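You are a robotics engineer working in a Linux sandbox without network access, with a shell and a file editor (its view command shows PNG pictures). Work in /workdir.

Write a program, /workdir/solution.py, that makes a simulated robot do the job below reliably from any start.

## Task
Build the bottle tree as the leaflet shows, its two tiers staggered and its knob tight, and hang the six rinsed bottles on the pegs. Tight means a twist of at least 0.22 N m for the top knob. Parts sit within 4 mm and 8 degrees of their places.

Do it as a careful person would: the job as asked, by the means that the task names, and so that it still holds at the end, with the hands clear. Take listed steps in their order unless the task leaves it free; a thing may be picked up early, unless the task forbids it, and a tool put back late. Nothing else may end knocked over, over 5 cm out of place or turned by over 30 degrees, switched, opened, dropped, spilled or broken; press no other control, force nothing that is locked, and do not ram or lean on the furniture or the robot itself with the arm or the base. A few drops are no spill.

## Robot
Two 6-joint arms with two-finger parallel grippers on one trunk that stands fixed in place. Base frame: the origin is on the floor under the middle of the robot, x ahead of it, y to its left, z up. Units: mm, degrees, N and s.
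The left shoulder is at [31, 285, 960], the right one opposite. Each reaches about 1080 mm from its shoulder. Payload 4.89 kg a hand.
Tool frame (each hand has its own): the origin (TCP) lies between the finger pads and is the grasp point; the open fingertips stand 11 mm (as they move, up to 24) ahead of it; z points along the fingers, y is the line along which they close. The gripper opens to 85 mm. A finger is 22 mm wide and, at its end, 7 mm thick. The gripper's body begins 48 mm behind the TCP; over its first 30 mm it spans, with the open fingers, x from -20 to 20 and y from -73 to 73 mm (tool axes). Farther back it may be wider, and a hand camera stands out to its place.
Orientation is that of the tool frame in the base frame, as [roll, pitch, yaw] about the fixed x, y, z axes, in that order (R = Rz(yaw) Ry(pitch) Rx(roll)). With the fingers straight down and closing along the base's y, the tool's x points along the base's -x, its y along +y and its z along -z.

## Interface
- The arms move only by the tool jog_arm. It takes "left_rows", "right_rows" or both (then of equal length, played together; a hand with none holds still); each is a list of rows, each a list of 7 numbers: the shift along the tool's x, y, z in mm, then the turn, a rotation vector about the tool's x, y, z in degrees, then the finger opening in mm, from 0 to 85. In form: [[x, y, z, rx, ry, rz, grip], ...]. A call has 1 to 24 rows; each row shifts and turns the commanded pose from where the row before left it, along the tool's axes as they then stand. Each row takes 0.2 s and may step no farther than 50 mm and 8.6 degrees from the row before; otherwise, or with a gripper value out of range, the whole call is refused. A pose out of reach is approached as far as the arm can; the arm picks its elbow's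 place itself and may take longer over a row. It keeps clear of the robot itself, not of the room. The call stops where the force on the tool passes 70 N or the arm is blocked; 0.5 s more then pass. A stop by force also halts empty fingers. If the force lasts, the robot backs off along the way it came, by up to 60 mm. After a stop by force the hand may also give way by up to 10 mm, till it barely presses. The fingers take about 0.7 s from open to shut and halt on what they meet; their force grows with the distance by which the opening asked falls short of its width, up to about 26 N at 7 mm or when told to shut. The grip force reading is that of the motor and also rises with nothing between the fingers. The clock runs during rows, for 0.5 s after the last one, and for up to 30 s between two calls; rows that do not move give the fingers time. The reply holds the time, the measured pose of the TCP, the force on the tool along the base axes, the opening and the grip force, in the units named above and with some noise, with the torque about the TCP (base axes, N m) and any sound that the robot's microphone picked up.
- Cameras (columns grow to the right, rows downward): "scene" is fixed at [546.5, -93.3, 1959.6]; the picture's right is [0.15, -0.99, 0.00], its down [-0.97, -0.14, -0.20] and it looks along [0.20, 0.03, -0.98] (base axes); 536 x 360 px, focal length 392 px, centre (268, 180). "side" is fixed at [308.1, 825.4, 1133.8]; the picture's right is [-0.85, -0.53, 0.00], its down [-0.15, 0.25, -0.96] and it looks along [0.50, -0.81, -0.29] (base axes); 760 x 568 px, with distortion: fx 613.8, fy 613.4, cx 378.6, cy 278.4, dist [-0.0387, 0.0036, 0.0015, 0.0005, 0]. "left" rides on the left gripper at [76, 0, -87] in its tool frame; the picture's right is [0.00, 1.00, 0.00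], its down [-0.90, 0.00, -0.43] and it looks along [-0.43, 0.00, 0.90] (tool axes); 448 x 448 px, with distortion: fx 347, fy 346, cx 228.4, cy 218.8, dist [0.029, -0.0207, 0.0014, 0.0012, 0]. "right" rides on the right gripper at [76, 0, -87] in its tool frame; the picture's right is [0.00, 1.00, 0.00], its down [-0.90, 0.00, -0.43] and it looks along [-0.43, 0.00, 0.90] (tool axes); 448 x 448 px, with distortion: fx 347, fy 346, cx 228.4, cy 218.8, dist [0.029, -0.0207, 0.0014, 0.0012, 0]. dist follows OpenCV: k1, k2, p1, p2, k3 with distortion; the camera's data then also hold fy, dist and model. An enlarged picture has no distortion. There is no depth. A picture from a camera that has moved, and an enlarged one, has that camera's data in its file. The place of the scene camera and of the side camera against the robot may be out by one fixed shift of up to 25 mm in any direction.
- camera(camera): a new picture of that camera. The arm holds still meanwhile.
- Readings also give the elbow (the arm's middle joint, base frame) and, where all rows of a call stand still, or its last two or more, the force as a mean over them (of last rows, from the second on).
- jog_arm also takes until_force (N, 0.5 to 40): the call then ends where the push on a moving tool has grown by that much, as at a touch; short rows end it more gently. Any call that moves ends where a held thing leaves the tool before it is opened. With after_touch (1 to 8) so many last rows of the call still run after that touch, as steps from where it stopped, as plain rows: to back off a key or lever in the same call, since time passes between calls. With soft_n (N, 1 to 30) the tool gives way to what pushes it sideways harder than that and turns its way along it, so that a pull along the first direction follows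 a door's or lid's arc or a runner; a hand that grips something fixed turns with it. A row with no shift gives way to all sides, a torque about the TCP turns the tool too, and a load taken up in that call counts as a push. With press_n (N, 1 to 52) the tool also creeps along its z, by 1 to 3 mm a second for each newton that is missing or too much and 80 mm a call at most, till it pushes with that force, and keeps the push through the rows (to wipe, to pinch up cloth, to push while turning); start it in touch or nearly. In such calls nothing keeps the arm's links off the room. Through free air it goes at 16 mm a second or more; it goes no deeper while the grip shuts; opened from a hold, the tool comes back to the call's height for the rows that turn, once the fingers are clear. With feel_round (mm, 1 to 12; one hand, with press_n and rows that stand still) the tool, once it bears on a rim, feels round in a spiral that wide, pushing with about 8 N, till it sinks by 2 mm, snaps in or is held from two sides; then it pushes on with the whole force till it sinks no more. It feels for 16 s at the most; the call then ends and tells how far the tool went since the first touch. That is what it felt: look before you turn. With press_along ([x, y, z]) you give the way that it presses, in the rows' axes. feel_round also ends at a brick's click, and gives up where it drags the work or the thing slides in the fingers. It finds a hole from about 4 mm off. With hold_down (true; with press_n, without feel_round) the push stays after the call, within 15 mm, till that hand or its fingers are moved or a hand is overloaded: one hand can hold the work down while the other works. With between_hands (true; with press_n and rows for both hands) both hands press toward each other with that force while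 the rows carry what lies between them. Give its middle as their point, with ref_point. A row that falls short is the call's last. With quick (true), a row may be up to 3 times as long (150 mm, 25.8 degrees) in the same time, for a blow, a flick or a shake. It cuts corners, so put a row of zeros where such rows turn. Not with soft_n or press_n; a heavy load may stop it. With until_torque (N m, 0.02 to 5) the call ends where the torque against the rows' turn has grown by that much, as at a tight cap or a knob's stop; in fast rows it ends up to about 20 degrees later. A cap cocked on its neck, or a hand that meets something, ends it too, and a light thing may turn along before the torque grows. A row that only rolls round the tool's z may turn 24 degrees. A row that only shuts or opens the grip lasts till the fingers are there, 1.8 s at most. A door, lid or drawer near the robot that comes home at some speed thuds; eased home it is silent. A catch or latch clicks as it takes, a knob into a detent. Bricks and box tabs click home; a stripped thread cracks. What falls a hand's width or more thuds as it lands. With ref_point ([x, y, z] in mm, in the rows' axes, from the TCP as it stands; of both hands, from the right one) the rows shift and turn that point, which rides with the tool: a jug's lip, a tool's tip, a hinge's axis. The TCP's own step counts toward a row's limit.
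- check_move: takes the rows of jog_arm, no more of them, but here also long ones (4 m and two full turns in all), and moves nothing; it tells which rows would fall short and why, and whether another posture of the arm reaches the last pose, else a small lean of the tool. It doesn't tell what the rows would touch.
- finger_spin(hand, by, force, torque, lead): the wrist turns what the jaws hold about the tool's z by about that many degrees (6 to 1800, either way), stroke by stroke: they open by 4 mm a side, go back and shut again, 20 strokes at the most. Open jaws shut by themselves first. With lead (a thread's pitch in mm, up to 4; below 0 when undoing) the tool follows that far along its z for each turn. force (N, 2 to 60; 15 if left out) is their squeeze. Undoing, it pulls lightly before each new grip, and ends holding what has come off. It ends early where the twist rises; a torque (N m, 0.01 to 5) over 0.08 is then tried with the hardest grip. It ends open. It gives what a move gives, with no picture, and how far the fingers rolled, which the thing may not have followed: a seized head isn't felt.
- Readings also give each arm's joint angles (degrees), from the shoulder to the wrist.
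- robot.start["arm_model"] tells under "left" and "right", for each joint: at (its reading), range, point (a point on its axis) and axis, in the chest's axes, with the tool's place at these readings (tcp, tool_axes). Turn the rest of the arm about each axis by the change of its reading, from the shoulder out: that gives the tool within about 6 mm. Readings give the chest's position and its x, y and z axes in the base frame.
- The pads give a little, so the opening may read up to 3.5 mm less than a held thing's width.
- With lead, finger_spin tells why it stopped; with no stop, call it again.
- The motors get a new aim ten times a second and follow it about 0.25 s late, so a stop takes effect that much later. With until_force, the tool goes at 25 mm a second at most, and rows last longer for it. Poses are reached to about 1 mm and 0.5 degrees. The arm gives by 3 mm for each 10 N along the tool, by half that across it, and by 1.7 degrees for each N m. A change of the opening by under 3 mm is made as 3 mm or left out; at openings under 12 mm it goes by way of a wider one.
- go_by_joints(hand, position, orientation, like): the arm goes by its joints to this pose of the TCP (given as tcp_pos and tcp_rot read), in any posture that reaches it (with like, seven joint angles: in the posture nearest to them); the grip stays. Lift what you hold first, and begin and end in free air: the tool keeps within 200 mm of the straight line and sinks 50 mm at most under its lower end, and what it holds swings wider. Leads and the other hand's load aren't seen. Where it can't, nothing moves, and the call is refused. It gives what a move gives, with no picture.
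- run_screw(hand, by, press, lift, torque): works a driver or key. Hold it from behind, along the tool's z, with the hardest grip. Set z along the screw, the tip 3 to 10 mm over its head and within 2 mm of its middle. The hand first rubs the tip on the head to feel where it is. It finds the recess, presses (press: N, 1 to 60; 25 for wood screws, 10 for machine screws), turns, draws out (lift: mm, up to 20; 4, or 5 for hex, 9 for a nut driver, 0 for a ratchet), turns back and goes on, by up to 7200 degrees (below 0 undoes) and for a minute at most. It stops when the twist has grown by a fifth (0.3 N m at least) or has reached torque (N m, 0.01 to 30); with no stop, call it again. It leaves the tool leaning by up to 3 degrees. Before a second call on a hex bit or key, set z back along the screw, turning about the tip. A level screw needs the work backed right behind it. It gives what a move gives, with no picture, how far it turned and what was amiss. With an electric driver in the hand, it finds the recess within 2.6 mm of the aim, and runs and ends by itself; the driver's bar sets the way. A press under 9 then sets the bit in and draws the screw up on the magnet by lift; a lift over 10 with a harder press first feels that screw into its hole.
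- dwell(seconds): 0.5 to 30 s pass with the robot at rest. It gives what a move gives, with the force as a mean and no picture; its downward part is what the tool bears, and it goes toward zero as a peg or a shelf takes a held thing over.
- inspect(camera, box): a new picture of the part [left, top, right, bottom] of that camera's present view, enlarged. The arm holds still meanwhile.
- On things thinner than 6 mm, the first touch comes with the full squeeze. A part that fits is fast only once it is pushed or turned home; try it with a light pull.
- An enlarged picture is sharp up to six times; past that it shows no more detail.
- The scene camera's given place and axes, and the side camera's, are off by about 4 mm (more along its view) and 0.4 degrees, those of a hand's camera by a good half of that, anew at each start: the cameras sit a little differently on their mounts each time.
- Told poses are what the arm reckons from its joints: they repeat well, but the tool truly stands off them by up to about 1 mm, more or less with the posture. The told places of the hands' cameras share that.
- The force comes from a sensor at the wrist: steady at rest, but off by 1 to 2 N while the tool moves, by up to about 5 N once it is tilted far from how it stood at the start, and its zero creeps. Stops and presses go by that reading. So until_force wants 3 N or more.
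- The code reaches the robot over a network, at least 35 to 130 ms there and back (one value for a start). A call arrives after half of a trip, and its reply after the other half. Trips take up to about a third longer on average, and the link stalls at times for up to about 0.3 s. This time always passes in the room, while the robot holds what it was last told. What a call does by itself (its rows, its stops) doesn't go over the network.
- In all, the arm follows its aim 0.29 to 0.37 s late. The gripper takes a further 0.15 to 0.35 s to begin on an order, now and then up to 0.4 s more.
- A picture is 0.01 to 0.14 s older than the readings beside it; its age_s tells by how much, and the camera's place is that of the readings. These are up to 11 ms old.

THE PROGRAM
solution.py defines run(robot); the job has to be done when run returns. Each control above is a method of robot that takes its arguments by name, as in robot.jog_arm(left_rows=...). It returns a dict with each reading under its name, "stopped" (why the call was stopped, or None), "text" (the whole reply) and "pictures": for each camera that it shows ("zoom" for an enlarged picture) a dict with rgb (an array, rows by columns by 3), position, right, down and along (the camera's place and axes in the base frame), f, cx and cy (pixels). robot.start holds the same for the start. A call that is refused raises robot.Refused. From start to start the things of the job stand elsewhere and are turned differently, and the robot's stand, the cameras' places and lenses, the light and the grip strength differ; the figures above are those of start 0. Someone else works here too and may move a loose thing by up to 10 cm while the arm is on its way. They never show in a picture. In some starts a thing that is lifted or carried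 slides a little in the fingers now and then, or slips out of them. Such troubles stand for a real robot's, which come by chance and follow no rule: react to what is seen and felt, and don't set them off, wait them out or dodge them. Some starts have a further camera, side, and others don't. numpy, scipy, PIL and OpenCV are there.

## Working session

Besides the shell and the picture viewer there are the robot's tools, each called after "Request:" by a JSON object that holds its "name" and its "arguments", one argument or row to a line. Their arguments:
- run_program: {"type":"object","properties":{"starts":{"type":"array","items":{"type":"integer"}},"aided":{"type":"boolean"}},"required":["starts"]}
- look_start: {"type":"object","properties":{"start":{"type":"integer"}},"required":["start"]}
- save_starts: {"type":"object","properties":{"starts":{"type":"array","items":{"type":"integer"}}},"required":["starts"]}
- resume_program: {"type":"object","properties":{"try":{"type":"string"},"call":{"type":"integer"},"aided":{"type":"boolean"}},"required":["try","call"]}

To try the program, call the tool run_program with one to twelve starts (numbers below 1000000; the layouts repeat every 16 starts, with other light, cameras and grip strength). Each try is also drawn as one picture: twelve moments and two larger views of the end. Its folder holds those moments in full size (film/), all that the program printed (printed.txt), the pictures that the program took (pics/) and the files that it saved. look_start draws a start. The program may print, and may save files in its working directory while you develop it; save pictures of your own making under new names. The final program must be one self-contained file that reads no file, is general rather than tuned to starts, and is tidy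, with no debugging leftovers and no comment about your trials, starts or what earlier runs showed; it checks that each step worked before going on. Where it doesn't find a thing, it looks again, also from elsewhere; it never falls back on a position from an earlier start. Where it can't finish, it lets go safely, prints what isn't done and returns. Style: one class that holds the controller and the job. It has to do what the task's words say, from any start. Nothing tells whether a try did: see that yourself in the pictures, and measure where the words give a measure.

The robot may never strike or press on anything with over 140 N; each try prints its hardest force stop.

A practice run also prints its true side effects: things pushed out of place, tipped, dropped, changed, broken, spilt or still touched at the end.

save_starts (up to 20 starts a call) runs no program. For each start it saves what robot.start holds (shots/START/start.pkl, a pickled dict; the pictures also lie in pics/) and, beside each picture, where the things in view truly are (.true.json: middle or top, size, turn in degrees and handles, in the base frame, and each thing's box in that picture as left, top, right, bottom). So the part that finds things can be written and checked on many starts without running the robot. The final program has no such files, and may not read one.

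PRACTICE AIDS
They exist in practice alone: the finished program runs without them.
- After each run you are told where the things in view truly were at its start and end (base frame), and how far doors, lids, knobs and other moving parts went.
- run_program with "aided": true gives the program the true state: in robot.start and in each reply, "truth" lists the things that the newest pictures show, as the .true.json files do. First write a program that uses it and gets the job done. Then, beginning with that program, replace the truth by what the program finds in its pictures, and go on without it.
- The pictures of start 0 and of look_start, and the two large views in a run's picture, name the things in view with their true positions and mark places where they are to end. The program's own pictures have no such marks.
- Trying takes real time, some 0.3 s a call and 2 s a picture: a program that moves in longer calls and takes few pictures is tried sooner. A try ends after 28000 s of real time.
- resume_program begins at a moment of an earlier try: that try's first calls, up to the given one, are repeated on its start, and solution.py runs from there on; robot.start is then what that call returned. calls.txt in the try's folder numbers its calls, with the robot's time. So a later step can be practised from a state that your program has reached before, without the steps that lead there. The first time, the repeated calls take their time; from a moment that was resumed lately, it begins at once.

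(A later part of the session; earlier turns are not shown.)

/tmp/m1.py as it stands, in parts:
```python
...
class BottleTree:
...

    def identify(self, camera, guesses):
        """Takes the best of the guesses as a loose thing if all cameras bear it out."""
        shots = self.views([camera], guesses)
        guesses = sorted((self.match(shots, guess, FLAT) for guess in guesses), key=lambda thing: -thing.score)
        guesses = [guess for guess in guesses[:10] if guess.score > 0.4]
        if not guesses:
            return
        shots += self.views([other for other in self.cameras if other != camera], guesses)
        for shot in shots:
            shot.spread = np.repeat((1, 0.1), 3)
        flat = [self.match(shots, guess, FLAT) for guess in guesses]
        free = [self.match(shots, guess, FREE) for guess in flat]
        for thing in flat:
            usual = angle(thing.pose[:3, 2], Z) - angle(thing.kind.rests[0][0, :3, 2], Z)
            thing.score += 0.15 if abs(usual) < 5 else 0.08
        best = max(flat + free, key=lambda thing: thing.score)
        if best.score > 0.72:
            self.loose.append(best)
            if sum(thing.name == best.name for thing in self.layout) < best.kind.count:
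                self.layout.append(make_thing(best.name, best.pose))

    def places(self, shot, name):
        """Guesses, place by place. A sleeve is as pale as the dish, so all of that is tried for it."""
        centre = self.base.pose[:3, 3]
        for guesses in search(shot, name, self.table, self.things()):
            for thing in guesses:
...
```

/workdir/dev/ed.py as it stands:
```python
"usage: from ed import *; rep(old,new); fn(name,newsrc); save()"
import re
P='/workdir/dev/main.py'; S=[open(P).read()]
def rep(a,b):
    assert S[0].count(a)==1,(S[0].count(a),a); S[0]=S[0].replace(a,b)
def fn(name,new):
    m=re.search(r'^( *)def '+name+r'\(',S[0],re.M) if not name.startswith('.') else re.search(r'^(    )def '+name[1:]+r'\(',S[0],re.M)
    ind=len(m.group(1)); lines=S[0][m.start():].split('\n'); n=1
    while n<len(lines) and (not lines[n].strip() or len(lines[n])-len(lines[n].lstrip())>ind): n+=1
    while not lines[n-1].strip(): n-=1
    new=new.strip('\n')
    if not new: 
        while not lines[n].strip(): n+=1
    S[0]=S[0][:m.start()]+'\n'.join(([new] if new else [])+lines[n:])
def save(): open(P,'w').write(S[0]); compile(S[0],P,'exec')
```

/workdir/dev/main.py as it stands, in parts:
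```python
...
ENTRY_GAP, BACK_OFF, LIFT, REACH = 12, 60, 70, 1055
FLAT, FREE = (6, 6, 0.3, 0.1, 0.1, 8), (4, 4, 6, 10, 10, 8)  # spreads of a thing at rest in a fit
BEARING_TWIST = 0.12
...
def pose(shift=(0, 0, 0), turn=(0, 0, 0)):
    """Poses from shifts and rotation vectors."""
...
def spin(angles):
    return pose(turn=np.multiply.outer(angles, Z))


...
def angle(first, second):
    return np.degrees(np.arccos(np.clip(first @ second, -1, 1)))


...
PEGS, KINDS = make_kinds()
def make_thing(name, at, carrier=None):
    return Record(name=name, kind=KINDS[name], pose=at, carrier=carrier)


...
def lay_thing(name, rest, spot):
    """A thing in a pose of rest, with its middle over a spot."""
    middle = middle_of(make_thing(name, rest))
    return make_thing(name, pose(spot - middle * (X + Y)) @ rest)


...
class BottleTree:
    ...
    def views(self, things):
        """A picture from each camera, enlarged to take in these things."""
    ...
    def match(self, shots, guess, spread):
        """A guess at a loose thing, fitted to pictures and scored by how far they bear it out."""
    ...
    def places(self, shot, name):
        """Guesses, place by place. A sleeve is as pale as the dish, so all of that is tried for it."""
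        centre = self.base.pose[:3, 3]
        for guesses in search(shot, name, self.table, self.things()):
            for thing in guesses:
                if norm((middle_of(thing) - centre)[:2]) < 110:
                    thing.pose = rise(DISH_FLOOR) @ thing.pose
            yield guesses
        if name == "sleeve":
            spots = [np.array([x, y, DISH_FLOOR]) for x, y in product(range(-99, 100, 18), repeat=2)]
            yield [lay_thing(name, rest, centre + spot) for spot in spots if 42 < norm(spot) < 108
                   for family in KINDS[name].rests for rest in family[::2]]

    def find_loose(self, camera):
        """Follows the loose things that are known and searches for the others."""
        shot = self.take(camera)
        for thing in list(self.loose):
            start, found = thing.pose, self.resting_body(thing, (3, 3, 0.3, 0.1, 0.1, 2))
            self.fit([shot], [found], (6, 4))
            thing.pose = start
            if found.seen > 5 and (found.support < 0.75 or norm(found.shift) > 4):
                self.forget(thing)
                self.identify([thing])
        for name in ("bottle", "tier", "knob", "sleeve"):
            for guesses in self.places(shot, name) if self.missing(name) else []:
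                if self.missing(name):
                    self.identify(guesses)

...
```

```bash
cd /workdir/dev; export OMP_NUM_THREADS=1; export PYTHONPATH=.:$PYTHONPATH; cp /tmp/m1.py main.py; cat > /tmp/e.py <<'E'
from ed import *
fn('.identify','''
    def identify(self, camera, guesses):
        """Takes the best of the guesses as a loose thing if all cameras bear it out."""
        def best(count, things, spread):
            things = sorted((self.match(shots, thing, spread) for thing in things), key=lambda thing: -thing.score)
            return [thing for thing in things[:count] if thing.score > 0.3]

        shots = self.views([camera], guesses)
        guesses = best(40, guesses, FLAT)
        if not guesses:
            return
        shots += self.views([other for other in self.cameras if other != camera], guesses)
        for shot in shots:
            shot.spread = np.repeat((1, 0.1), 3)
        flat = best(20, guesses, FLAT)
        free = best(1, flat, FREE)
        for thing in flat:
            usual = angle(thing.pose[:3, 2], Z) - angle(thing.kind.rests[0][0, :3, 2], Z)
            thing.score += 0.15 if abs(usual) < 5 else 0.08
        found = max(flat + free, key=lambda thing: thing.score, default=None)
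        if found and found.score > 0.72:
            self.loose.append(found)
            if sum(thing.name == found.name for thing in self.layout) < found.kind.count:
                self.layout.append(make_thing(found.name, found.pose))
''')
rep("(4, 4, 6, 10, 10, 8)  #","(4, 4, 8, 20, 20, 10)  #")
rep('''            yield [lay_thing(name, rest, centre + spot) for spot in spots if 42 < norm(spot) < 108
                   for family in KINDS[name].rests for rest in family[::2]]
''','''            on_rim = self.base.pose @ spin(range(0, 360, 8)) @ pose((81, 0, 24), 53 * Y)
            yield [make_thing(name, at) for at in on_rim] + [
                lay_thing(name, rest, centre + spot) for spot in spots if 42 < norm(spot) < 108
                for family in KINDS[name].rests for rest in family[::2]]
''')
save()
E
python3 /tmp/e.py; python3 t_find.py '01[67]*' sleeve,knob,tier,bottle > /tmp/f1.txt; cat /tmp/f1.txt | cut -c1-170 | grep -vE "score 1\.[0-9]+ tilt 0 err [^;]*; $"; python3 t_id.py
```

```text
('016_start0', 20, 'tier') cpu 1: tier score 0.98 tilt 59 err (0.5 1.4 0.6) truetilt 59; 
('016_start0', 38, 'knob') cpu 1: knob score 1.03 tilt 90 err (-0.7 -0.4 1.3) truetilt 90; 
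('016_start2', 13, 'sleeve') cpu 4: 
('016_start2', 19, 'tier') cpu 1: tier score 1.04 tilt 59 err (0.8 1.0 0.9) truetilt 59; 
('016_start5', 36, 'sleeve') cpu 5: sleeve score 0.85 tilt 90 err (-0.3 -0.4 0.6) truetilt 90; 
('016_start7', 31, 'tier') cpu 1: tier score 1.02 tilt 59 err (-0.5 1.0 1.7) truetilt 59; 
('016_start7', 37, 'knob') cpu 1: knob score 0.95 tilt 0 err (0.2 1.3 2.4) truetilt 0; 
('016_start7', 44, 'bottle') cpu 0: bottle score 1.06 tilt 90 err (1.3 1.4 1.3) truetilt 90; 
('016_start7', 58, 'bottle') cpu 0: bottle score 1.13 tilt 90 err (-5.1 -8.7 7.0) truetilt 90; 
('016_start9', 13, 'sleeve') cpu 1: sleeve score 1.04 tilt 90 err (0.6 -0.1 0.4) truetilt 90; 
('016_start9', 25, 'sleeve') cpu 1: sleeve score 1.01 tilt 90 err (0.2 0.3 1.5) truetilt 90; 
('016_start9', 37, 'knob') cpu 1: knob score 0.97 tilt 0 err (-0.6 0.1 1.1) truetilt 0; 
('016_start9', 47, 'bottle') cpu 0: bottle score 1.06 tilt 90 err (-0.2 0.4 -0.2) truetilt 90; 
('016_start9', 59, 'bottle') cpu 0: bottle score 1.10 tilt 90 err (-2.0 3.1 5.5) truetilt 90; 
('016_start9', 66, 'bottle') cpu 0: bottle score 1.09 tilt 90 err (-1.0 0.2 -0.5) truetilt 90; 
('017_start0', 19, 'tier') cpu 1: sleeve score 1.04 tilt 0 err (0.4 -0.0 0.3) truetilt 180; tier score 1.00 tilt 59 err (0.6 -0.2 0.7) truetilt 59; 
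('017_start0', 26, 'sleeve') cpu 5: sleeve score 0.95 tilt 0 err (-0.4 -0.1 0.7) truetilt 180; 
('017_start0', 36, 'tier') cpu 1: tier score 1.02 tilt 59 err (0.1 0.6 0.5) truetilt 59; 
('017_start0', 45, 'knob') cpu 0: knob score 0.82 tilt 0 err (1.0 0.4 1.0) truetilt 0; 
('017_start0', 53, 'bottle') cpu 0: bottle score 1.13 tilt 90 err (-5.5 1.8 5.6) truetilt 90; 
('017_start0', 61, 'bottle') cpu 0: bottle score 1.09 tilt 90 err (-0.9 -0.5 -0.5) truetilt 90; 
('017_start0', 69, 'bottle') cpu 0: bottle score 1.08 tilt 90 err (2.1 0.3 -0.7) truetilt 90; 
('017_start0', 74, 'bottle') cpu 0: bottle score 1.03 tilt 90 err (2.7 0.0 -1.6) truetilt 90; 
('017_start0', 87, 'bottle') cpu 0: bottle score 1.04 tilt 90 err (-2.9 -0.4 5.0) truetilt 90; 
('017_start0', 97, 'bottle') cpu 0: 
('017_start0', 102, 'bottle') cpu 0: 
('017_start0', 110, 'bottle') cpu 0: 
('017_start10', 36, 'sleeve') cpu 5: 
('017_start11', 13, 'sleeve') cpu 5: sleeve score 0.85 tilt 90 err (-1.5 -0.3 2.4) truetilt 90; 
('017_start11', 19, 'tier') cpu 1: tier score 0.97 tilt 52 err (1.3 0.4 0.8) truetilt 52; 
('017_start11', 25, 'sleeve') cpu 0: 
('017_start12', 13, 'sleeve') cpu 5: sleeve score 0.74 tilt 90 err (-0.9 -2.1 0.5) truetilt 90; 
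('017_start12', 26, 'sleeve') cpu 5: sleeve score 0.93 tilt 90 err (-1.0 -1.7 0.3) truetilt 90; 
('017_start12', 42, 'knob') cpu 1: knob score 1.31 tilt 180 err (-0.2 -2.1 0.2) truetilt 180; 
('017_start12', 53, 'knob') cpu 0: 
('017_start12', 63, 'knob') cpu 0: 
('017_start12', 73, 'knob') cpu 0: 
('017_start12', 83, 'knob') cpu 0: 
('017_start14', 13, 'sleeve') cpu 5: sleeve score 0.94 tilt 53 err (-0.3 -0.2 0.2) truetilt 53; 
('017_start14', 19, 'tier') cpu 6: tier score 1.14 tilt 0 err (0.6 0.8 0.2) truetilt 0; sleeve score 0.94 tilt 53 err (-0.5 -0.4 0.3) truetilt 53; 
('017_start14', 25, 'sleeve') cpu 5: sleeve score 0.96 tilt 53 err (-0.2 -0.5 0.2) truetilt 53; 
('017_start2', 19, 'tier') cpu 1: tier score 1.01 tilt 59 err (0.3 0.7 0.9) truetilt 59; 
('017_start2', 33, 'tier') cpu 1: tier score 1.01 tilt 59 err (0.4 0.8 1.3) truetilt 59; 
('017_start2', 39, 'tier') cpu 0: 
('017_start3', 13, 'sleeve') cpu 1: sleeve score 1.04 tilt 0 err (-0.1 -2.0 0.1) truetilt 0; sleeve score 0.98 tilt 0 err (-0.3 -0.7 -0.0) truetilt 0; 
('017_start3', 19, 'tier') cpu 2: tier score 1.04 tilt 59 err (0.8 -1.3 0.0) truetilt 59; 
('017_start3', 26, 'sleeve') cpu 1: sleeve score 0.95 tilt 0 err (-0.4 -1.5 -0.2) truetilt 0; 
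('017_start3', 33, 'tier') cpu 1: 
('017_start3', 39, 'tier') cpu 0: 
('017_start5', 19, 'tier') cpu 1: tier score 1.00 tilt 59 err (-0.1 0.5 0.5) truetilt 59; 
('017_start5', 33, 'tier') cpu 2: tier score 0.83 tilt 46 err (-0.4 -0.2 -0.1) truetilt 46; 
('017_start5', 52, 'bottle') cpu 0: bottle score 1.09 tilt 90 err (0.2 0.3 -0.1) truetilt 90; 
('017_start5', 59, 'bottle') cpu 0: 
('017_start5', 66, 'bottle') cpu 0: 
('017_start5', 73, 'bottle') cpu 0: 
('017_start5', 80, 'bottle') cpu 0: 
start 0 cpu 15
  sleeve tilt 90 z 768.0: err (0.1 0.4 0.9) tilt 90 score 0.96
  tier tilt 59 z 774.0: err (1.5 0.5 1.1) tilt 59 score 1.02
  bottle tilt 90 z 773.0: err (-0.2 -0.9 0.0) tilt 90 score 0.96
  bottle tilt 90 z 773.0: err (-0.4 -1.1 -0.0) tilt 90 score 1.07
  bottle tilt 90 z 773.0: err (-0.1 -1.1 0.0) tilt 90 score 0.99
  sleeve tilt 90 z 768.0: err (-0.3 0.5 0.9) tilt 90 score 0.90
  tier tilt 59 z 774.0: err (0.8 0.9 1.2) tilt 59 score 1.04
  bottle tilt 85 z 774.0: err (-0.7 0.8 1.1) tilt 95 score 0.84
  bottle tilt 90 z 767.0: err (-2.9 1.0 5.8) tilt 90 score 0.79
  bottle tilt 90 z 773.0: err (1.5 -0.2 0.0) tilt 90 score 1.10
  knob tilt 180 z 764.0: err (0.1 -0.0 1.4) tilt 180 score 1.25
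  found 11
start 2 cpu 13
  sleeve tilt 90 z 65.0: MISSED
  tier tilt 60 z 774.0: err (-1.1 0.2 1.4) tilt 59 score 1.00
  bottle tilt 90 z 773.0: err (0.4 -0.3 0.2) tilt 90 score 1.07
  bottle tilt 85 z 775.0: err (-1.7 -0.0 2.3) tilt 96 score 0.89
  bottle tilt 90 z 767.0: err (-1.7 -0.2 5.9) tilt 90 score 0.98
  sleeve tilt 90 z 768.0: err (-0.2 -0.4 1.0) tilt 90 score 0.77
  tier tilt 59 z 774.0: err (0.6 1.0 1.4) tilt 59 score 1.03
  bottle tilt 90 z 773.0: err (0.5 0.3 0.2) tilt 90 score 1.05
  bottle tilt 90 z 773.0: err (1.6 -0.1 0.2) tilt 90 score 0.97
  bottle tilt 90 z 773.0: err (1.1 0.0 0.2) tilt 90 score 0.96
  knob tilt 180 z 764.0: err (0.0 0.3 1.6) tilt 180 score 1.29
  found 10
start 3 cpu 11
  sleeve tilt 90 z 759.0: err (-0.8 -1.7 1.6) tilt 90 score 0.87
  tier tilt 45 z 790.0: MISSED
  bottle tilt 90 z 773.0: err (-0.1 -1.3 -0.3) tilt 90 score 1.07
  bottle tilt 96 z 768.0: err (-1.7 -1.8 0.9) tilt 85 score 0.74
  bottle tilt 90 z 773.0: err (-1.0 -1.9 -0.3) tilt 90 score 1.05
  sleeve tilt 90 z 768.0: err (0.6 -1.7 -1.0) tilt 88 score 0.86
  tier tilt 0 z 797.0: err (0.5 -0.2 0.6) tilt 0 score 1.07
  bottle tilt 90 z 773.0: err (-0.9 -1.2 -0.2) tilt 90 score 1.03
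  bottle tilt 90 z 767.0: err (-2.4 -0.4 5.4) tilt 90 score 1.01
  bottle tilt 90 z 773.0: err (1.7 -1.2 -0.3) tilt 90 score 1.06
  knob tilt 89 z 768.0: err (-0.3 -1.2 0.6) tilt 90 score 0.79
  found 10
start 5 cpu 18
  sleeve tilt 180 z 760.0: err (0.2 -0.5 0.8) tilt 0 score 1.01
  tier tilt 59 z 804.0: err (0.8 -0.1 0.7) tilt 59 score 1.06
  bottle tilt 90 z 773.0: err (1.8 -0.6 -0.1) tilt 90 score 1.10
  bottle tilt 90 z 767.0: err (-2.5 0.3 5.7) tilt 90 score 1.07
  bottle tilt 90 z 773.0: err (0.8 -0.6 -0.1) tilt 90 score 1.10
  sleeve tilt 180 z 768.0: MISSED
  tier tilt 52 z 806.0: MISSED
  bottle tilt 90 z 773.0: err (-0.2 -0.0 -0.0) tilt 90 score 1.00
  bottle tilt 90 z 773.0: err (-0.1 0.4 -0.1) tilt 90 score 0.95
  bottle tilt 90 z 773.0: err (0.1 -0.7 -0.0) tilt 90 score 1.10
  knob tilt 38 z 773.0: MISSED
  found 8
```

```bash
cd /workdir/dev && ls && wc -l main.py && sed -n 1,420p main.py
```

```text
b1.py
b2.py
batch.py
cov.py
e1.py
e2.py
e3.py
e3h.py
e4.py
e5.py
e6.py
e7.py
ed.py
explore_lib.py
f1.py
f2.py
f3.py
f4.py
f5.py
g1.py
h_cal.py
h_drop.py
h_full.py
h_stress.py
hook.py
k0.py
kin.py
main.py
main_v1.py
main_v2.py
main_v3.py
main_v4.py
main_v5.py
main_v6.py
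mk.sh
mont.py
par_base.pkl
par_tier.pkl
par_tier2.pkl
plan0.py
plot.py
reach.py
reach2.py
replay.py
rf.py
shapefit.py
st.py
stats.py
t0.py
t2.py
t_find.py
t_id.py
t_knob.py
t_pic.py
t_plan.py
t_route.py
t_track.py
t_var.py
wb.py
1350 main.py
"""Builds the bottle tree, tightens its knob and hangs the six bottles on its pegs.

Things are found in the scene camera's picture and measured by fitting their outlines to
enlarged pictures. Poses are 4 x 4 matrices in the base frame; units are mm, degrees and N.
A part's own z runs along its bore, so every part goes home along -z of its seat.
"""
from contextlib import suppress
from itertools import product
from types import SimpleNamespace as Record

import cv2
import numpy as np
from numpy.linalg import inv, norm
from scipy.ndimage import gaussian_filter, gaussian_filter1d, map_coordinates, maximum_filter
from scipy.spatial.transform import Rotation

X, Y, Z = np.eye(3)
SIDE = {"left": 1, "right": -1}
OTHER = {"left": "right", "right": "left"}
UPPER_ARM, FOREARM, WRIST_ACROSS, WRIST_ALONG, TOOL_LENGTH = 425.0, 392.0, 134.0, 100.0, 242.2
JOINT_RANGE = np.array([[-165, -90, 0, -62, 14, -171], [165, 108, 160, 268, 166, 171]])
WORK_AREA = np.array([[560, -680], [1300, 680]])
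WORK_MIDDLE = np.array([880.0, 0.0, 740.0])
DISH_COLOUR = np.array([1.06, 1.0, 0.89])

STACK = (("sleeve", 22), ("tier", 62), ("sleeve", 98), ("tier", 138), ("knob", 174))
POST_TOP, STUD_TOP, KNOB_START, KNOB_HEIGHT, PITCH = 173.3, 188, 183, 33, 1.5
PEG_LENGTH, CRADLE_TOP, DISH_FLOOR = 78, 12, 8
ENTRY_GAP, BACK_OFF, LIFT, REACH = 12, 60, 70, 1055
FLAT, FREE = (6, 6, 0.3, 0.1, 0.1, 8), (4, 4, 8, 20, 20, 10)  # spreads of a thing at rest in a fit
BEARING_TWIST = 0.12
TIGHT_TWISTS = (0.48, 0.35, 0.33, 0.31, 0.29)  # N m: the first felt once, or the second twice, and so on
ATTEMPTS = 5


# ---------------------------------------------------------------- geometry

def unit(vector):
    return vector / (norm(vector, axis=-1, keepdims=True) + 1e-12)


def pose(shift=(0, 0, 0), turn=(0, 0, 0)):
    """Poses from shifts and rotation vectors."""
    shift, turn = np.broadcast_arrays(shift, turn)
    result = np.zeros(shift.shape[:-1] + (4, 4))
    rotation = Rotation.from_rotvec(np.radians(turn).reshape(-1, 3)).as_matrix()
    result[..., :3, :3] = rotation.reshape(shift.shape[:-1] + (3, 3))
    result[..., :3, 3] = shift
    result[..., 3, 3] = 1
    return result


def spin(angles):
    return pose(turn=np.multiply.outer(angles, Z))


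def rise(heights):
    return pose(np.multiply.outer(heights, Z))


def offset(start, end):
    """Shift and rotation vector that lead from one pose to another, in the first one's axes."""
    step = inv(start) @ end
    return step[..., :3, 3], Rotation.from_matrix(step[..., :3, :3]).as_rotvec(degrees=True)


def angle(first, second):
    return np.degrees(np.arccos(np.clip(first @ second, -1, 1)))


def transform(at, points):
    return points @ np.swapaxes(at[..., :3, :3], -1, -2) + at[..., None, :3, 3]


def move_balls(at, balls):
    """Balls are rows of x, y, z and radius."""
    return np.c_[transform(at, balls[:, :3]), balls[:, 3]]


def rod(length, radius, at=np.eye(4), ring=0):
    """A cylinder along z of a pose; with ring, a tube of that radius and half that wall."""
    return [*at[:3, 3], *at[:3, 2], length, radius, ring]


def move_rods(at, rods):
    return np.c_[transform(at, rods[:, :3]), rods[:, 3:6] @ at[:3, :3].T, rods[:, 6:]]


def rod_distance(points, rods):
    """Signed distance from points to the nearest rod."""
    points, rods = points.astype(np.float32), rods.astype(np.float32)
    start, axis, (length, radius, ring) = rods[:, :3], rods[:, 3:6], rods[:, 6:].T
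    along = points @ axis.T - (start * axis).sum(1)
    square = (points ** 2).sum(-1)[..., None] - 2 * points @ start.T + (start ** 2).sum(1)
    radial = abs(np.sqrt(np.maximum(square - along ** 2, 0)) - ring) - radius
    axial = abs(along - length / 2) - length / 2
    outside = np.sqrt(np.maximum(radial, 0) ** 2 + np.maximum(axial, 0) ** 2)
    return (outside + np.minimum(np.maximum(radial, axial), 0)).min(-1)


# ---------------------------------------------------------------- the arms

def shoulder(hand):
    return np.array([60.0, 420.0 * SIDE[hand], 960.0])


def arm_plane(heading):
    cos, sin = np.cos(heading), np.sin(heading)
    return np.stack([cos, sin, 0 * cos], -1), np.stack([-sin, cos, 0 * cos], -1)


def solve_arm(hand, tool):
    """Joint angles for tool poses, and the reserve (about mm) to the limits of the arm."""
    side, x, z = SIDE[hand], tool[..., :3, 0], tool[..., :3, 2]
    wrist = tool[..., :3, 3] - TOOL_LENGTH * z - shoulder(hand)
    heading = np.arctan2(wrist[..., 1], wrist[..., 0]) + side * np.arcsin(
        np.minimum(WRIST_ACROSS / norm(wrist[..., :2], axis=-1), 1))
    ahead, across = arm_plane(heading)
    link = unit(np.cross(z, across))
    end = wrist - WRIST_ALONG * link
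    out, up = (end * ahead).sum(-1), end[..., 2]
    stretch = np.hypot(out, up)
    bend = np.arccos(np.clip(
        (stretch ** 2 - UPPER_ARM ** 2 - FOREARM ** 2) / (2 * UPPER_ARM * FOREARM), -1, 1))
    lift = np.arctan2(out, up) - np.arctan2(FOREARM * np.sin(bend), UPPER_ARM + FOREARM * np.cos(bend))
    nod = lift + bend - np.arctan2((link * ahead).sum(-1), link[..., 2]) + np.pi / 2
    swing = np.arccos(np.clip(-side * (z * across).sum(-1), -1, 1))
    roll = np.arctan2(side * (np.cross(link, x) * z).sum(-1), -(x * link).sum(-1))
    joints = np.degrees(np.stack([-side * heading, lift, bend, nod, swing, roll], -1))
    joints[..., 3] = (joints[..., 3] + 77) % 360 - 77
    room = 2 * np.minimum(joints - JOINT_RANGE[0] + [0, 0, 90, 0, 0, 0], JOINT_RANGE[1] - joints)
    return joints, np.minimum(room.min(-1), UPPER_ARM + FOREARM - 2 - stretch)


def place_arm(hand, joints):
    """Tool poses for joint angles, and the centres of balls that cover forearm and wrist."""
    side = SIDE[hand]
    turn, lift, bend, nod, swing, roll = np.moveaxis(np.radians(joints), -1, 0)[..., None]
    ahead, across = arm_plane(-side * turn[..., 0])
    upper, fore, link = (np.sin(a) * ahead + np.cos(a) * Z
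                         for a in (lift, lift + bend, lift + bend - nod + np.pi / 2))
    elbow = shoulder(hand) + UPPER_ARM * upper
    end = elbow + FOREARM * fore
    corner = end - WRIST_ACROSS * side * across
    z = np.sin(swing) * np.cross(across, link) - side * np.cos(swing) * across
    x = side * np.sin(roll) * np.cross(z, link) - np.cos(roll) * link
    tool = pose(corner + WRIST_ALONG * link + TOOL_LENGTH * z)
    tool[..., :3, :3] = np.stack([x, np.cross(z, x), z], -1)
    centres = [elbow + FOREARM * fore * part for part in (0.25, 0.4, 0.55, 0.7, 0.85, 1)]
    centres += [(end + corner) / 2, corner - 20 * link, corner + 45 * link]
    return tool, np.stack(centres, -2)


ARM_RADIUS = 55


def hand_balls(opening):
    """Balls that cover a hand, in its tool frame."""
    pad, tip = opening / 2, 22 - 11 * (opening / 85) ** 3
    knuckle, joint = np.array([pad + 26, tip - 52]), np.array([58 + opening / 14, -72 - opening / 4])
    link, root = np.array([pad + 6, tip - 44]), np.array([13, -82])
    half = [(x, pad + 3.5, tip - 4, 4) for x in (-7, 0, 7)]
    half += [(x, pad + 6.5, tip - back, 7) for x in (-4.5, 4.5) for back in (13, 22, 31, 40)]
    half += [(x, pad + 16, tip - 48, 9) for x in (-6, 6)]
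    half += [(0, *point, 14) for point in np.linspace(knuckle, joint, 4)]
    half += [(x, *point, 9) for x in (-11, 11) for point in np.linspace(link, root, 5)[1:4]]
    half += [(0, 14, -71, 19), (0, 26, -90, 20), (-45, 8, -96, 14), (-45, 8, -115, 14), (80, 8, -103, 20)]
    middle = [(55, 0, -117, 9), (0, 0, -128, 43), (0, 0, -160, 45), (0, 0, -195, 47), (0, 0, -250, 55)]
    return np.r_[half, np.multiply(half, [1, -1, 1, 1]), middle]


def leaning(lean, flip=0):
    """A tool pose that points down z of a frame, leaning towards its x, with y level."""
    return pose(turn=(180 - lean) * Y) @ spin(flip)


# ---------------------------------------------------------------- the things

def lathe(*profile, corners=40, at=np.eye(4)):
    """The corners of a convex turned piece with a profile of (radius, height) pairs."""
    rim = spin(np.arange(corners) * 360 / corners)[:, :3, 0]
    return transform(at, np.concatenate([radius * rim + height * Z for radius, height in profile]))


def make_kind(colour, groups, rods, middle, blob, rests, turns, grasps, **more):
    """A kind of thing: groups of convex pieces that share an outline, and rods for its bulk.

    Rests are families of poses in which it can lie, the usual one first. Turns and flips leave its
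    shape as it is. Marks are the outlines that show once it is mounted; haze is how unsharp they are.
    """
    rods = np.array(rods, float)
    balls = []
    for *start, ax, ay, az, length, radius, ring in rods:
        if not ring and radius < 2 * length:
            inset = min(radius, length / 2)
            for along in np.linspace(inset, length - inset, int(np.ceil(length / radius))):
                balls.append([*(start + along * np.array([ax, ay, az])), radius])
    tools, grips, widths, costs = map(np.array, zip(*grasps))
    return Record(
        colour=colour, groups=groups, rods=rods, balls=np.array(balls), middle=middle * Z, blob=blob,
        size=norm(np.concatenate(groups[0]) - middle * Z, axis=1).max(), rests=rests, turns=turns,
        grasps=Record(tools=tools, grips=grips, widths=widths, costs=costs), width=widths[0],
        **{"marks": groups, "haze": 0, "flips": [], "lift": LIFT, **more})


def make_grasps(width, along, leans, depth=0, rolls=(0,), at=np.eye(4), extra=0):
    """Grasps across a round piece along z of a pose. Each list starts with the best choice."""
    grasps = []
    for height, lean, roll, flip in product(along, leans, rolls, (0, 180)):
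        grip = at @ pose(height * Z, roll * Z)
        cost = abs(height - along[0]) / 12 + abs(lean - leans[0]) / 15 + flip / 180 + abs(roll) / 30
        grasps.append((grip @ leaning(lean, flip) @ rise(depth), grip, width, cost + extra))
    return grasps


def lying(height, tilt, headings):
    return rise(height) @ spin(headings) @ pose(turn=-tilt * Y)


def make_kinds():
    collar = pose((50, 0, 34), 38 * Y)
    pegs = spin([0, 120, 240]) @ collar
    under = transform(collar, np.array([[9, 0, -4.4], [-9, 0, -4.4]]))
    fin = np.array([[18, 0, 0], [34, 0, 0], [18, 0, 30], *under])
    fin = np.r_[fin + 6 * Y, fin - 6 * Y]
    tier = [lathe((21.8, 0), (21.8, 36))]
    for turn, peg in zip(spin([0, 120, 240]), pegs):
        tier += [lathe((6.5, 0), (6.5, PEG_LENGTH - 5), (3.5, PEG_LENGTH), corners=20, at=peg),
                 lathe((14, -4.4), (14, 0), corners=24, at=peg), transform(turn, fin)]
    hexagon = dict(corners=6, at=spin(30))
    chamfer = (12.7, POST_TOP - 7), (9.25, POST_TOP)
    post = [lathe((12.7, 22), *chamfer, **hexagon),
            lathe((4.9, POST_TOP), (4.9, STUD_TOP - 1), (4.2, STUD_TOP), corners=20)]
    bottle = [lathe((11.3, 0.5), (13, 2), (13, 11.5)), lathe((11.3, 1), (11.3, 42)),
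              lathe((11.3, 42), (14.3, 56)),
              lathe((14.3, 56), (22.4, 71), (25.6, 85), (25.6, 186), (24.5, 189))]
    upright, around = spin([0]), spin(range(0, 360, 15))
    return pegs, {
        "base": make_kind(
            "pale", [[lathe((119.8, 2), (125, 28), corners=72)], post, [lathe(*chamfer, **hexagon)]],
            [rod(28, 3, ring=122), rod(DISH_FLOOR, 122), rod(22, 30), rod(POST_TOP, 12.7), rod(STUD_TOP, 5)],
            middle=25, blob=70, rests=[upright], turns=spin(range(0, 360, 60)), opening=56,
            grasps=make_grasps(22, (70, 85), (50, 40, 60), at=spin(30))),
        "sleeve": make_kind(
            "pale", [[lathe((20, 0), (20, 40))]], [rod(40, 20)], marks=[[lathe((13.8, 40))]],
            middle=25, blob=13, count=2, rests=[upright, lying(20, 90, range(0, 180, 20))],
            turns=around, flips=[lying(40, 180, 0)], opening=58, lift=20,
            grasps=make_grasps(40, (25,), (50, 45, 55, 60))
            + make_grasps(40, (24,), (55, 45, 65, 30, 0, 90), depth=-7, extra=60)
            + make_grasps(40, (0,), (0,), depth=-4, at=pose(20 * Z, 90 * X), extra=90)),
        "tier": make_kind(
            "red", [tier],
            [rod(36, 22)] + [rod(PEG_LENGTH, 6.5, peg) for peg in pegs]
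            + [rod(30, 14, peg @ rise(-30)) for peg in pegs],
            middle=30, blob=20, count=2, rests=[spin(range(0, 120, 5)), lying(19, 59, range(0, 360, 6))],
            turns=spin([0, 120, 240]), opening=40,
            grasps=make_grasps(13, (45,), (0, 15, -15, 30, -30, 45, -45), rolls=range(-90, 91, 15), at=collar)),
        "knob": make_kind(
            "red", [[lathe((19.8, 0), (19.8, 25.6), (18, 27.8), (13.5, 30.4), (8.5, 32), (2, 32.8))]],
            [rod(KNOB_HEIGHT, 20)], middle=25, blob=13, count=1,
            rests=[upright, lying(20, 90, range(0, 360, 30)), lying(KNOB_HEIGHT, 180, [0])],
            turns=around, opening=58, lift=20,
            grasps=make_grasps(40, (26,), (30, 20, 40, 50))
            + make_grasps(40, (19,), (50, 35, 65, 0, 90), depth=-7, extra=60)
            + make_grasps(40, (13,), (130, 145, 115), depth=-7, extra=60)
            + make_grasps(KNOB_HEIGHT, (0,), (0,), depth=-4, at=pose(KNOB_HEIGHT / 2 * Z, 90 * X), extra=90)),
        "bottle": make_kind(
            "green", [bottle], [rod(60, 14), rod(20, 22, rise(55)), rod(120, 27, rise(70))],
            middle=112, blob=22, haze=1.3, count=6, rests=[lying(32, 90, range(0, 360, 6))],
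            turns=around, opening=70,
            grasps=make_grasps(54, (112, 100, 124, 90, 135), (75, 90, 60, 105, 45, 120, 30), depth=-5)),
    }


PEGS, KINDS = make_kinds()


def make_thing(name, at, carrier=None):
    return Record(name=name, kind=KINDS[name], pose=at, carrier=carrier)


def middle_of(thing):
    return transform(thing.pose, thing.kind.middle[None])[0]


def lay_thing(name, rest, spot):
    """A thing in a pose of rest, with its middle over a spot."""
    middle = middle_of(make_thing(name, rest))
    return make_thing(name, pose(spot - middle * (X + Y)) @ rest)


# ---------------------------------------------------------------- pictures

def colour_level(colour, rgb):
    """How far pixels have a colour: about 0 on the table and 1 on a thing of that colour."""
    r, g, b = np.moveaxis(rgb, -1, 0)
    if colour == "red":
        level = ((r - g) / (r + g + 15) - 0.1) / 0.4
    elif colour == "green":
        level = ((g - r) / (g + r + 15) + (2 * g - r - b) / (2 * g + r + b + 30)) / 0.3
    else:
        level = ((b - g) / (b + g + 15) + 0.25 - np.maximum((r - g) / (r + g + 15) - 0.2, 0)) / 0.2
    return np.clip(level, -0.1, 1.3)


def camera_pose(picture):
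    at = pose(picture["position"])
    axes = np.stack([picture["right"], picture["down"], picture["along"]], 1)
    at[:3, :3] = Rotation.from_matrix(axes).as_matrix()
    return at


def project(shot, points):
    """Pixels and depths of points."""
    local = (points - shot.pose[:3, 3]) @ shot.pose[:3, :3]
    return shot.f * local[:, :2] / local[:, 2:] + shot.centre, local[:, 2]


def silhouette(shot, things, corner=(0, 0), size=None):
    """A mask of the pixels that things cover, in the whole picture or a square part of it."""
    mask = np.zeros((size, size) if size else shot.rgb.shape[:2], np.uint8)
    for thing in things:
        for piece in thing.kind.groups[0]:
            pixels, depth = project(shot, transform(thing.pose, piece))
            if depth.min() > 15:
                hull = cv2.convexHull(np.round((pixels - corner) * 8).astype(np.int32))
                cv2.fillConvexPoly(mask, hull, 1, shift=3)
    return mask


def group_outline(shot, pieces, spacing=5):
    """Points on the common outline of convex pieces, with outward normals in the picture."""
    hulls = []
    for piece in pieces:
        pixels, depth = project(shot, piece)
        if depth.min() > 15:
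            order = cv2.convexHull(pixels.astype(np.float32), returnPoints=False)[:, 0]
            sides = np.roll(pixels[order], -1, 0) - pixels[order]
            hulls.append(Record(corners=piece[order], pixels=pixels[order], lengths=norm(sides, axis=1),
                                normals=unit(sides[:, ::-1] * [1, -1])))
    points, normals = [np.zeros((0, 3))], [np.zeros((0, 2))]
    for hull in hulls:
        ends = np.cumsum(hull.lengths)
        along = np.arange(spacing / 2, ends[-1], spacing)
        side = np.searchsorted(ends, along)
        rest = ((ends[side] - along) / hull.lengths[side])[:, None]
        point = hull.corners[side] * rest + np.roll(hull.corners, -1, 0)[side] * (1 - rest)
        pixel, normal = project(shot, point)[0], hull.normals[side]
        keep = ((pixel > 5) & (pixel < np.subtract(shot.rgb.shape[1::-1], 6))).all(1)
        for other in hulls:
            if other is not hull:
                beyond = (pixel + 2 * normal) @ other.normals.T - (other.pixels * other.normals).sum(1)
                keep &= beyond.max(1) > 1
        points.append(point[keep])
        normals.append(normal[keep])
    return np.concatenate(points), np.concatenate(normals)


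def outline(shot, thing, others):
    """The part of a thing's outline that nothing hides and that borders on another colour."""
    found = [group_outline(shot, [transform(thing.pose, piece) for piece in group])
             for group in thing.kind.groups]
    points, normals = (np.concatenate(part) for part in zip(*found))
    balls = np.concatenate([shot.arms, *(move_balls(other.pose, other.kind.balls) for other in others)])
    rays, centres, radii = points - shot.pose[:3, 3], balls[:, :3] - shot.pose[:3, 3], balls[:, 3]
    along = unit(rays) @ centres.T
    nearest = np.minimum(along, norm(rays, axis=1)[:, None])
    gap = (centres ** 2).sum(1) - 2 * along * nearest + nearest ** 2
    seen = ~((gap < (radii + 1) ** 2) & (along > radii)).any(1)
    if thing.kind.colour != "pale":
        alike = silhouette(shot, [other for other in others if other.kind.colour == thing.kind.colour])
        column, row = (project(shot, points)[0] + 3 * normals).astype(int).T
        seen &= alike[row, column] == 0
    return points[seen], normals[seen]


def find_edges(shot, colour, pixels, normals, reach):
    """Distances along the normals to where a thing of that colour ends, and where one was found."""
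    steps = np.arange(-reach - 3, reach + 3.1, 0.5)
    line = pixels[:, None] + steps[:, None] * normals[:, None]
    rgb = np.stack([map_coordinates(plane, [line[..., 1], line[..., 0]], order=1, mode="nearest")
                    for plane in np.moveaxis(shot.rgb, -1, 0)], -1)
    level = colour_level(colour, rgb)
    if colour == "green":
        # Glass fades out towards its outline and has bright spots: its outermost tint counts.
        tint = 2 * np.minimum(gaussian_filter1d(level, 1.5, axis=1), 0.35)
        level = np.maximum.accumulate(tint[:, ::-1], axis=1)[:, ::-1]
    strength = -6 * gaussian_filter1d(level, 2, axis=1, order=1)
    change = strength if colour == "green" else norm(gaussian_filter1d(rgb, 1.6, axis=1, order=1), axis=2)
    if colour == "pale":
        strength = np.maximum(strength, 0) + 20 * change / (norm(rgb, axis=2) + 60)
    rows = np.arange(len(pixels))
    rough = (strength * np.exp(-0.5 * (steps / reach) ** 2) * (abs(steps) <= reach)).argmax(1)
    near = abs(np.arange(len(steps)) - rough[:, None]) <= 3
    best = np.clip((change * near).argmax(1), 1, len(steps) - 2)
    before, peak, after = (change[rows, best + shift] for shift in (-1, 0, 1))
    fraction = np.clip(0.5 * (before - after) / (before - 2 * peak + after - 1e-6), -1, 1)
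    return steps[best] + 0.5 * fraction, strength[rows, rough] > 0.25


def leverage(frame, points, pull):
    """Change of the residuals with a shift and a turn of the points about a frame."""
    axes = frame[:3, :3]
    return np.c_[pull @ axes, np.radians(np.cross(points - frame[:3, 3], pull)) @ axes]


def body(things, frame, spread, riders=()):
    """Things that move as one in a fit, by about that spread in the axes of the frame."""
    starts = [(thing, thing.pose) for thing in (*things, *riders)]
    return Record(things=things, frame=frame, spread=spread, starts=starts)


def fit_outlines(shots, bodies, everything, reaches, cameras=()):
    """Moves the bodies, and the mounts of the cameras given, till outlines and edges agree.

    Each body is told how many points of its outline were in view and which share lay on an edge.
    """
    blocks = [*bodies, *shots, *cameras]
    slots = {id(block): slice(6 * i, 6 * i + 6) for i, block in enumerate(blocks)}
    stiffness = np.concatenate([block.spread for block in blocks]) ** -2.0
```

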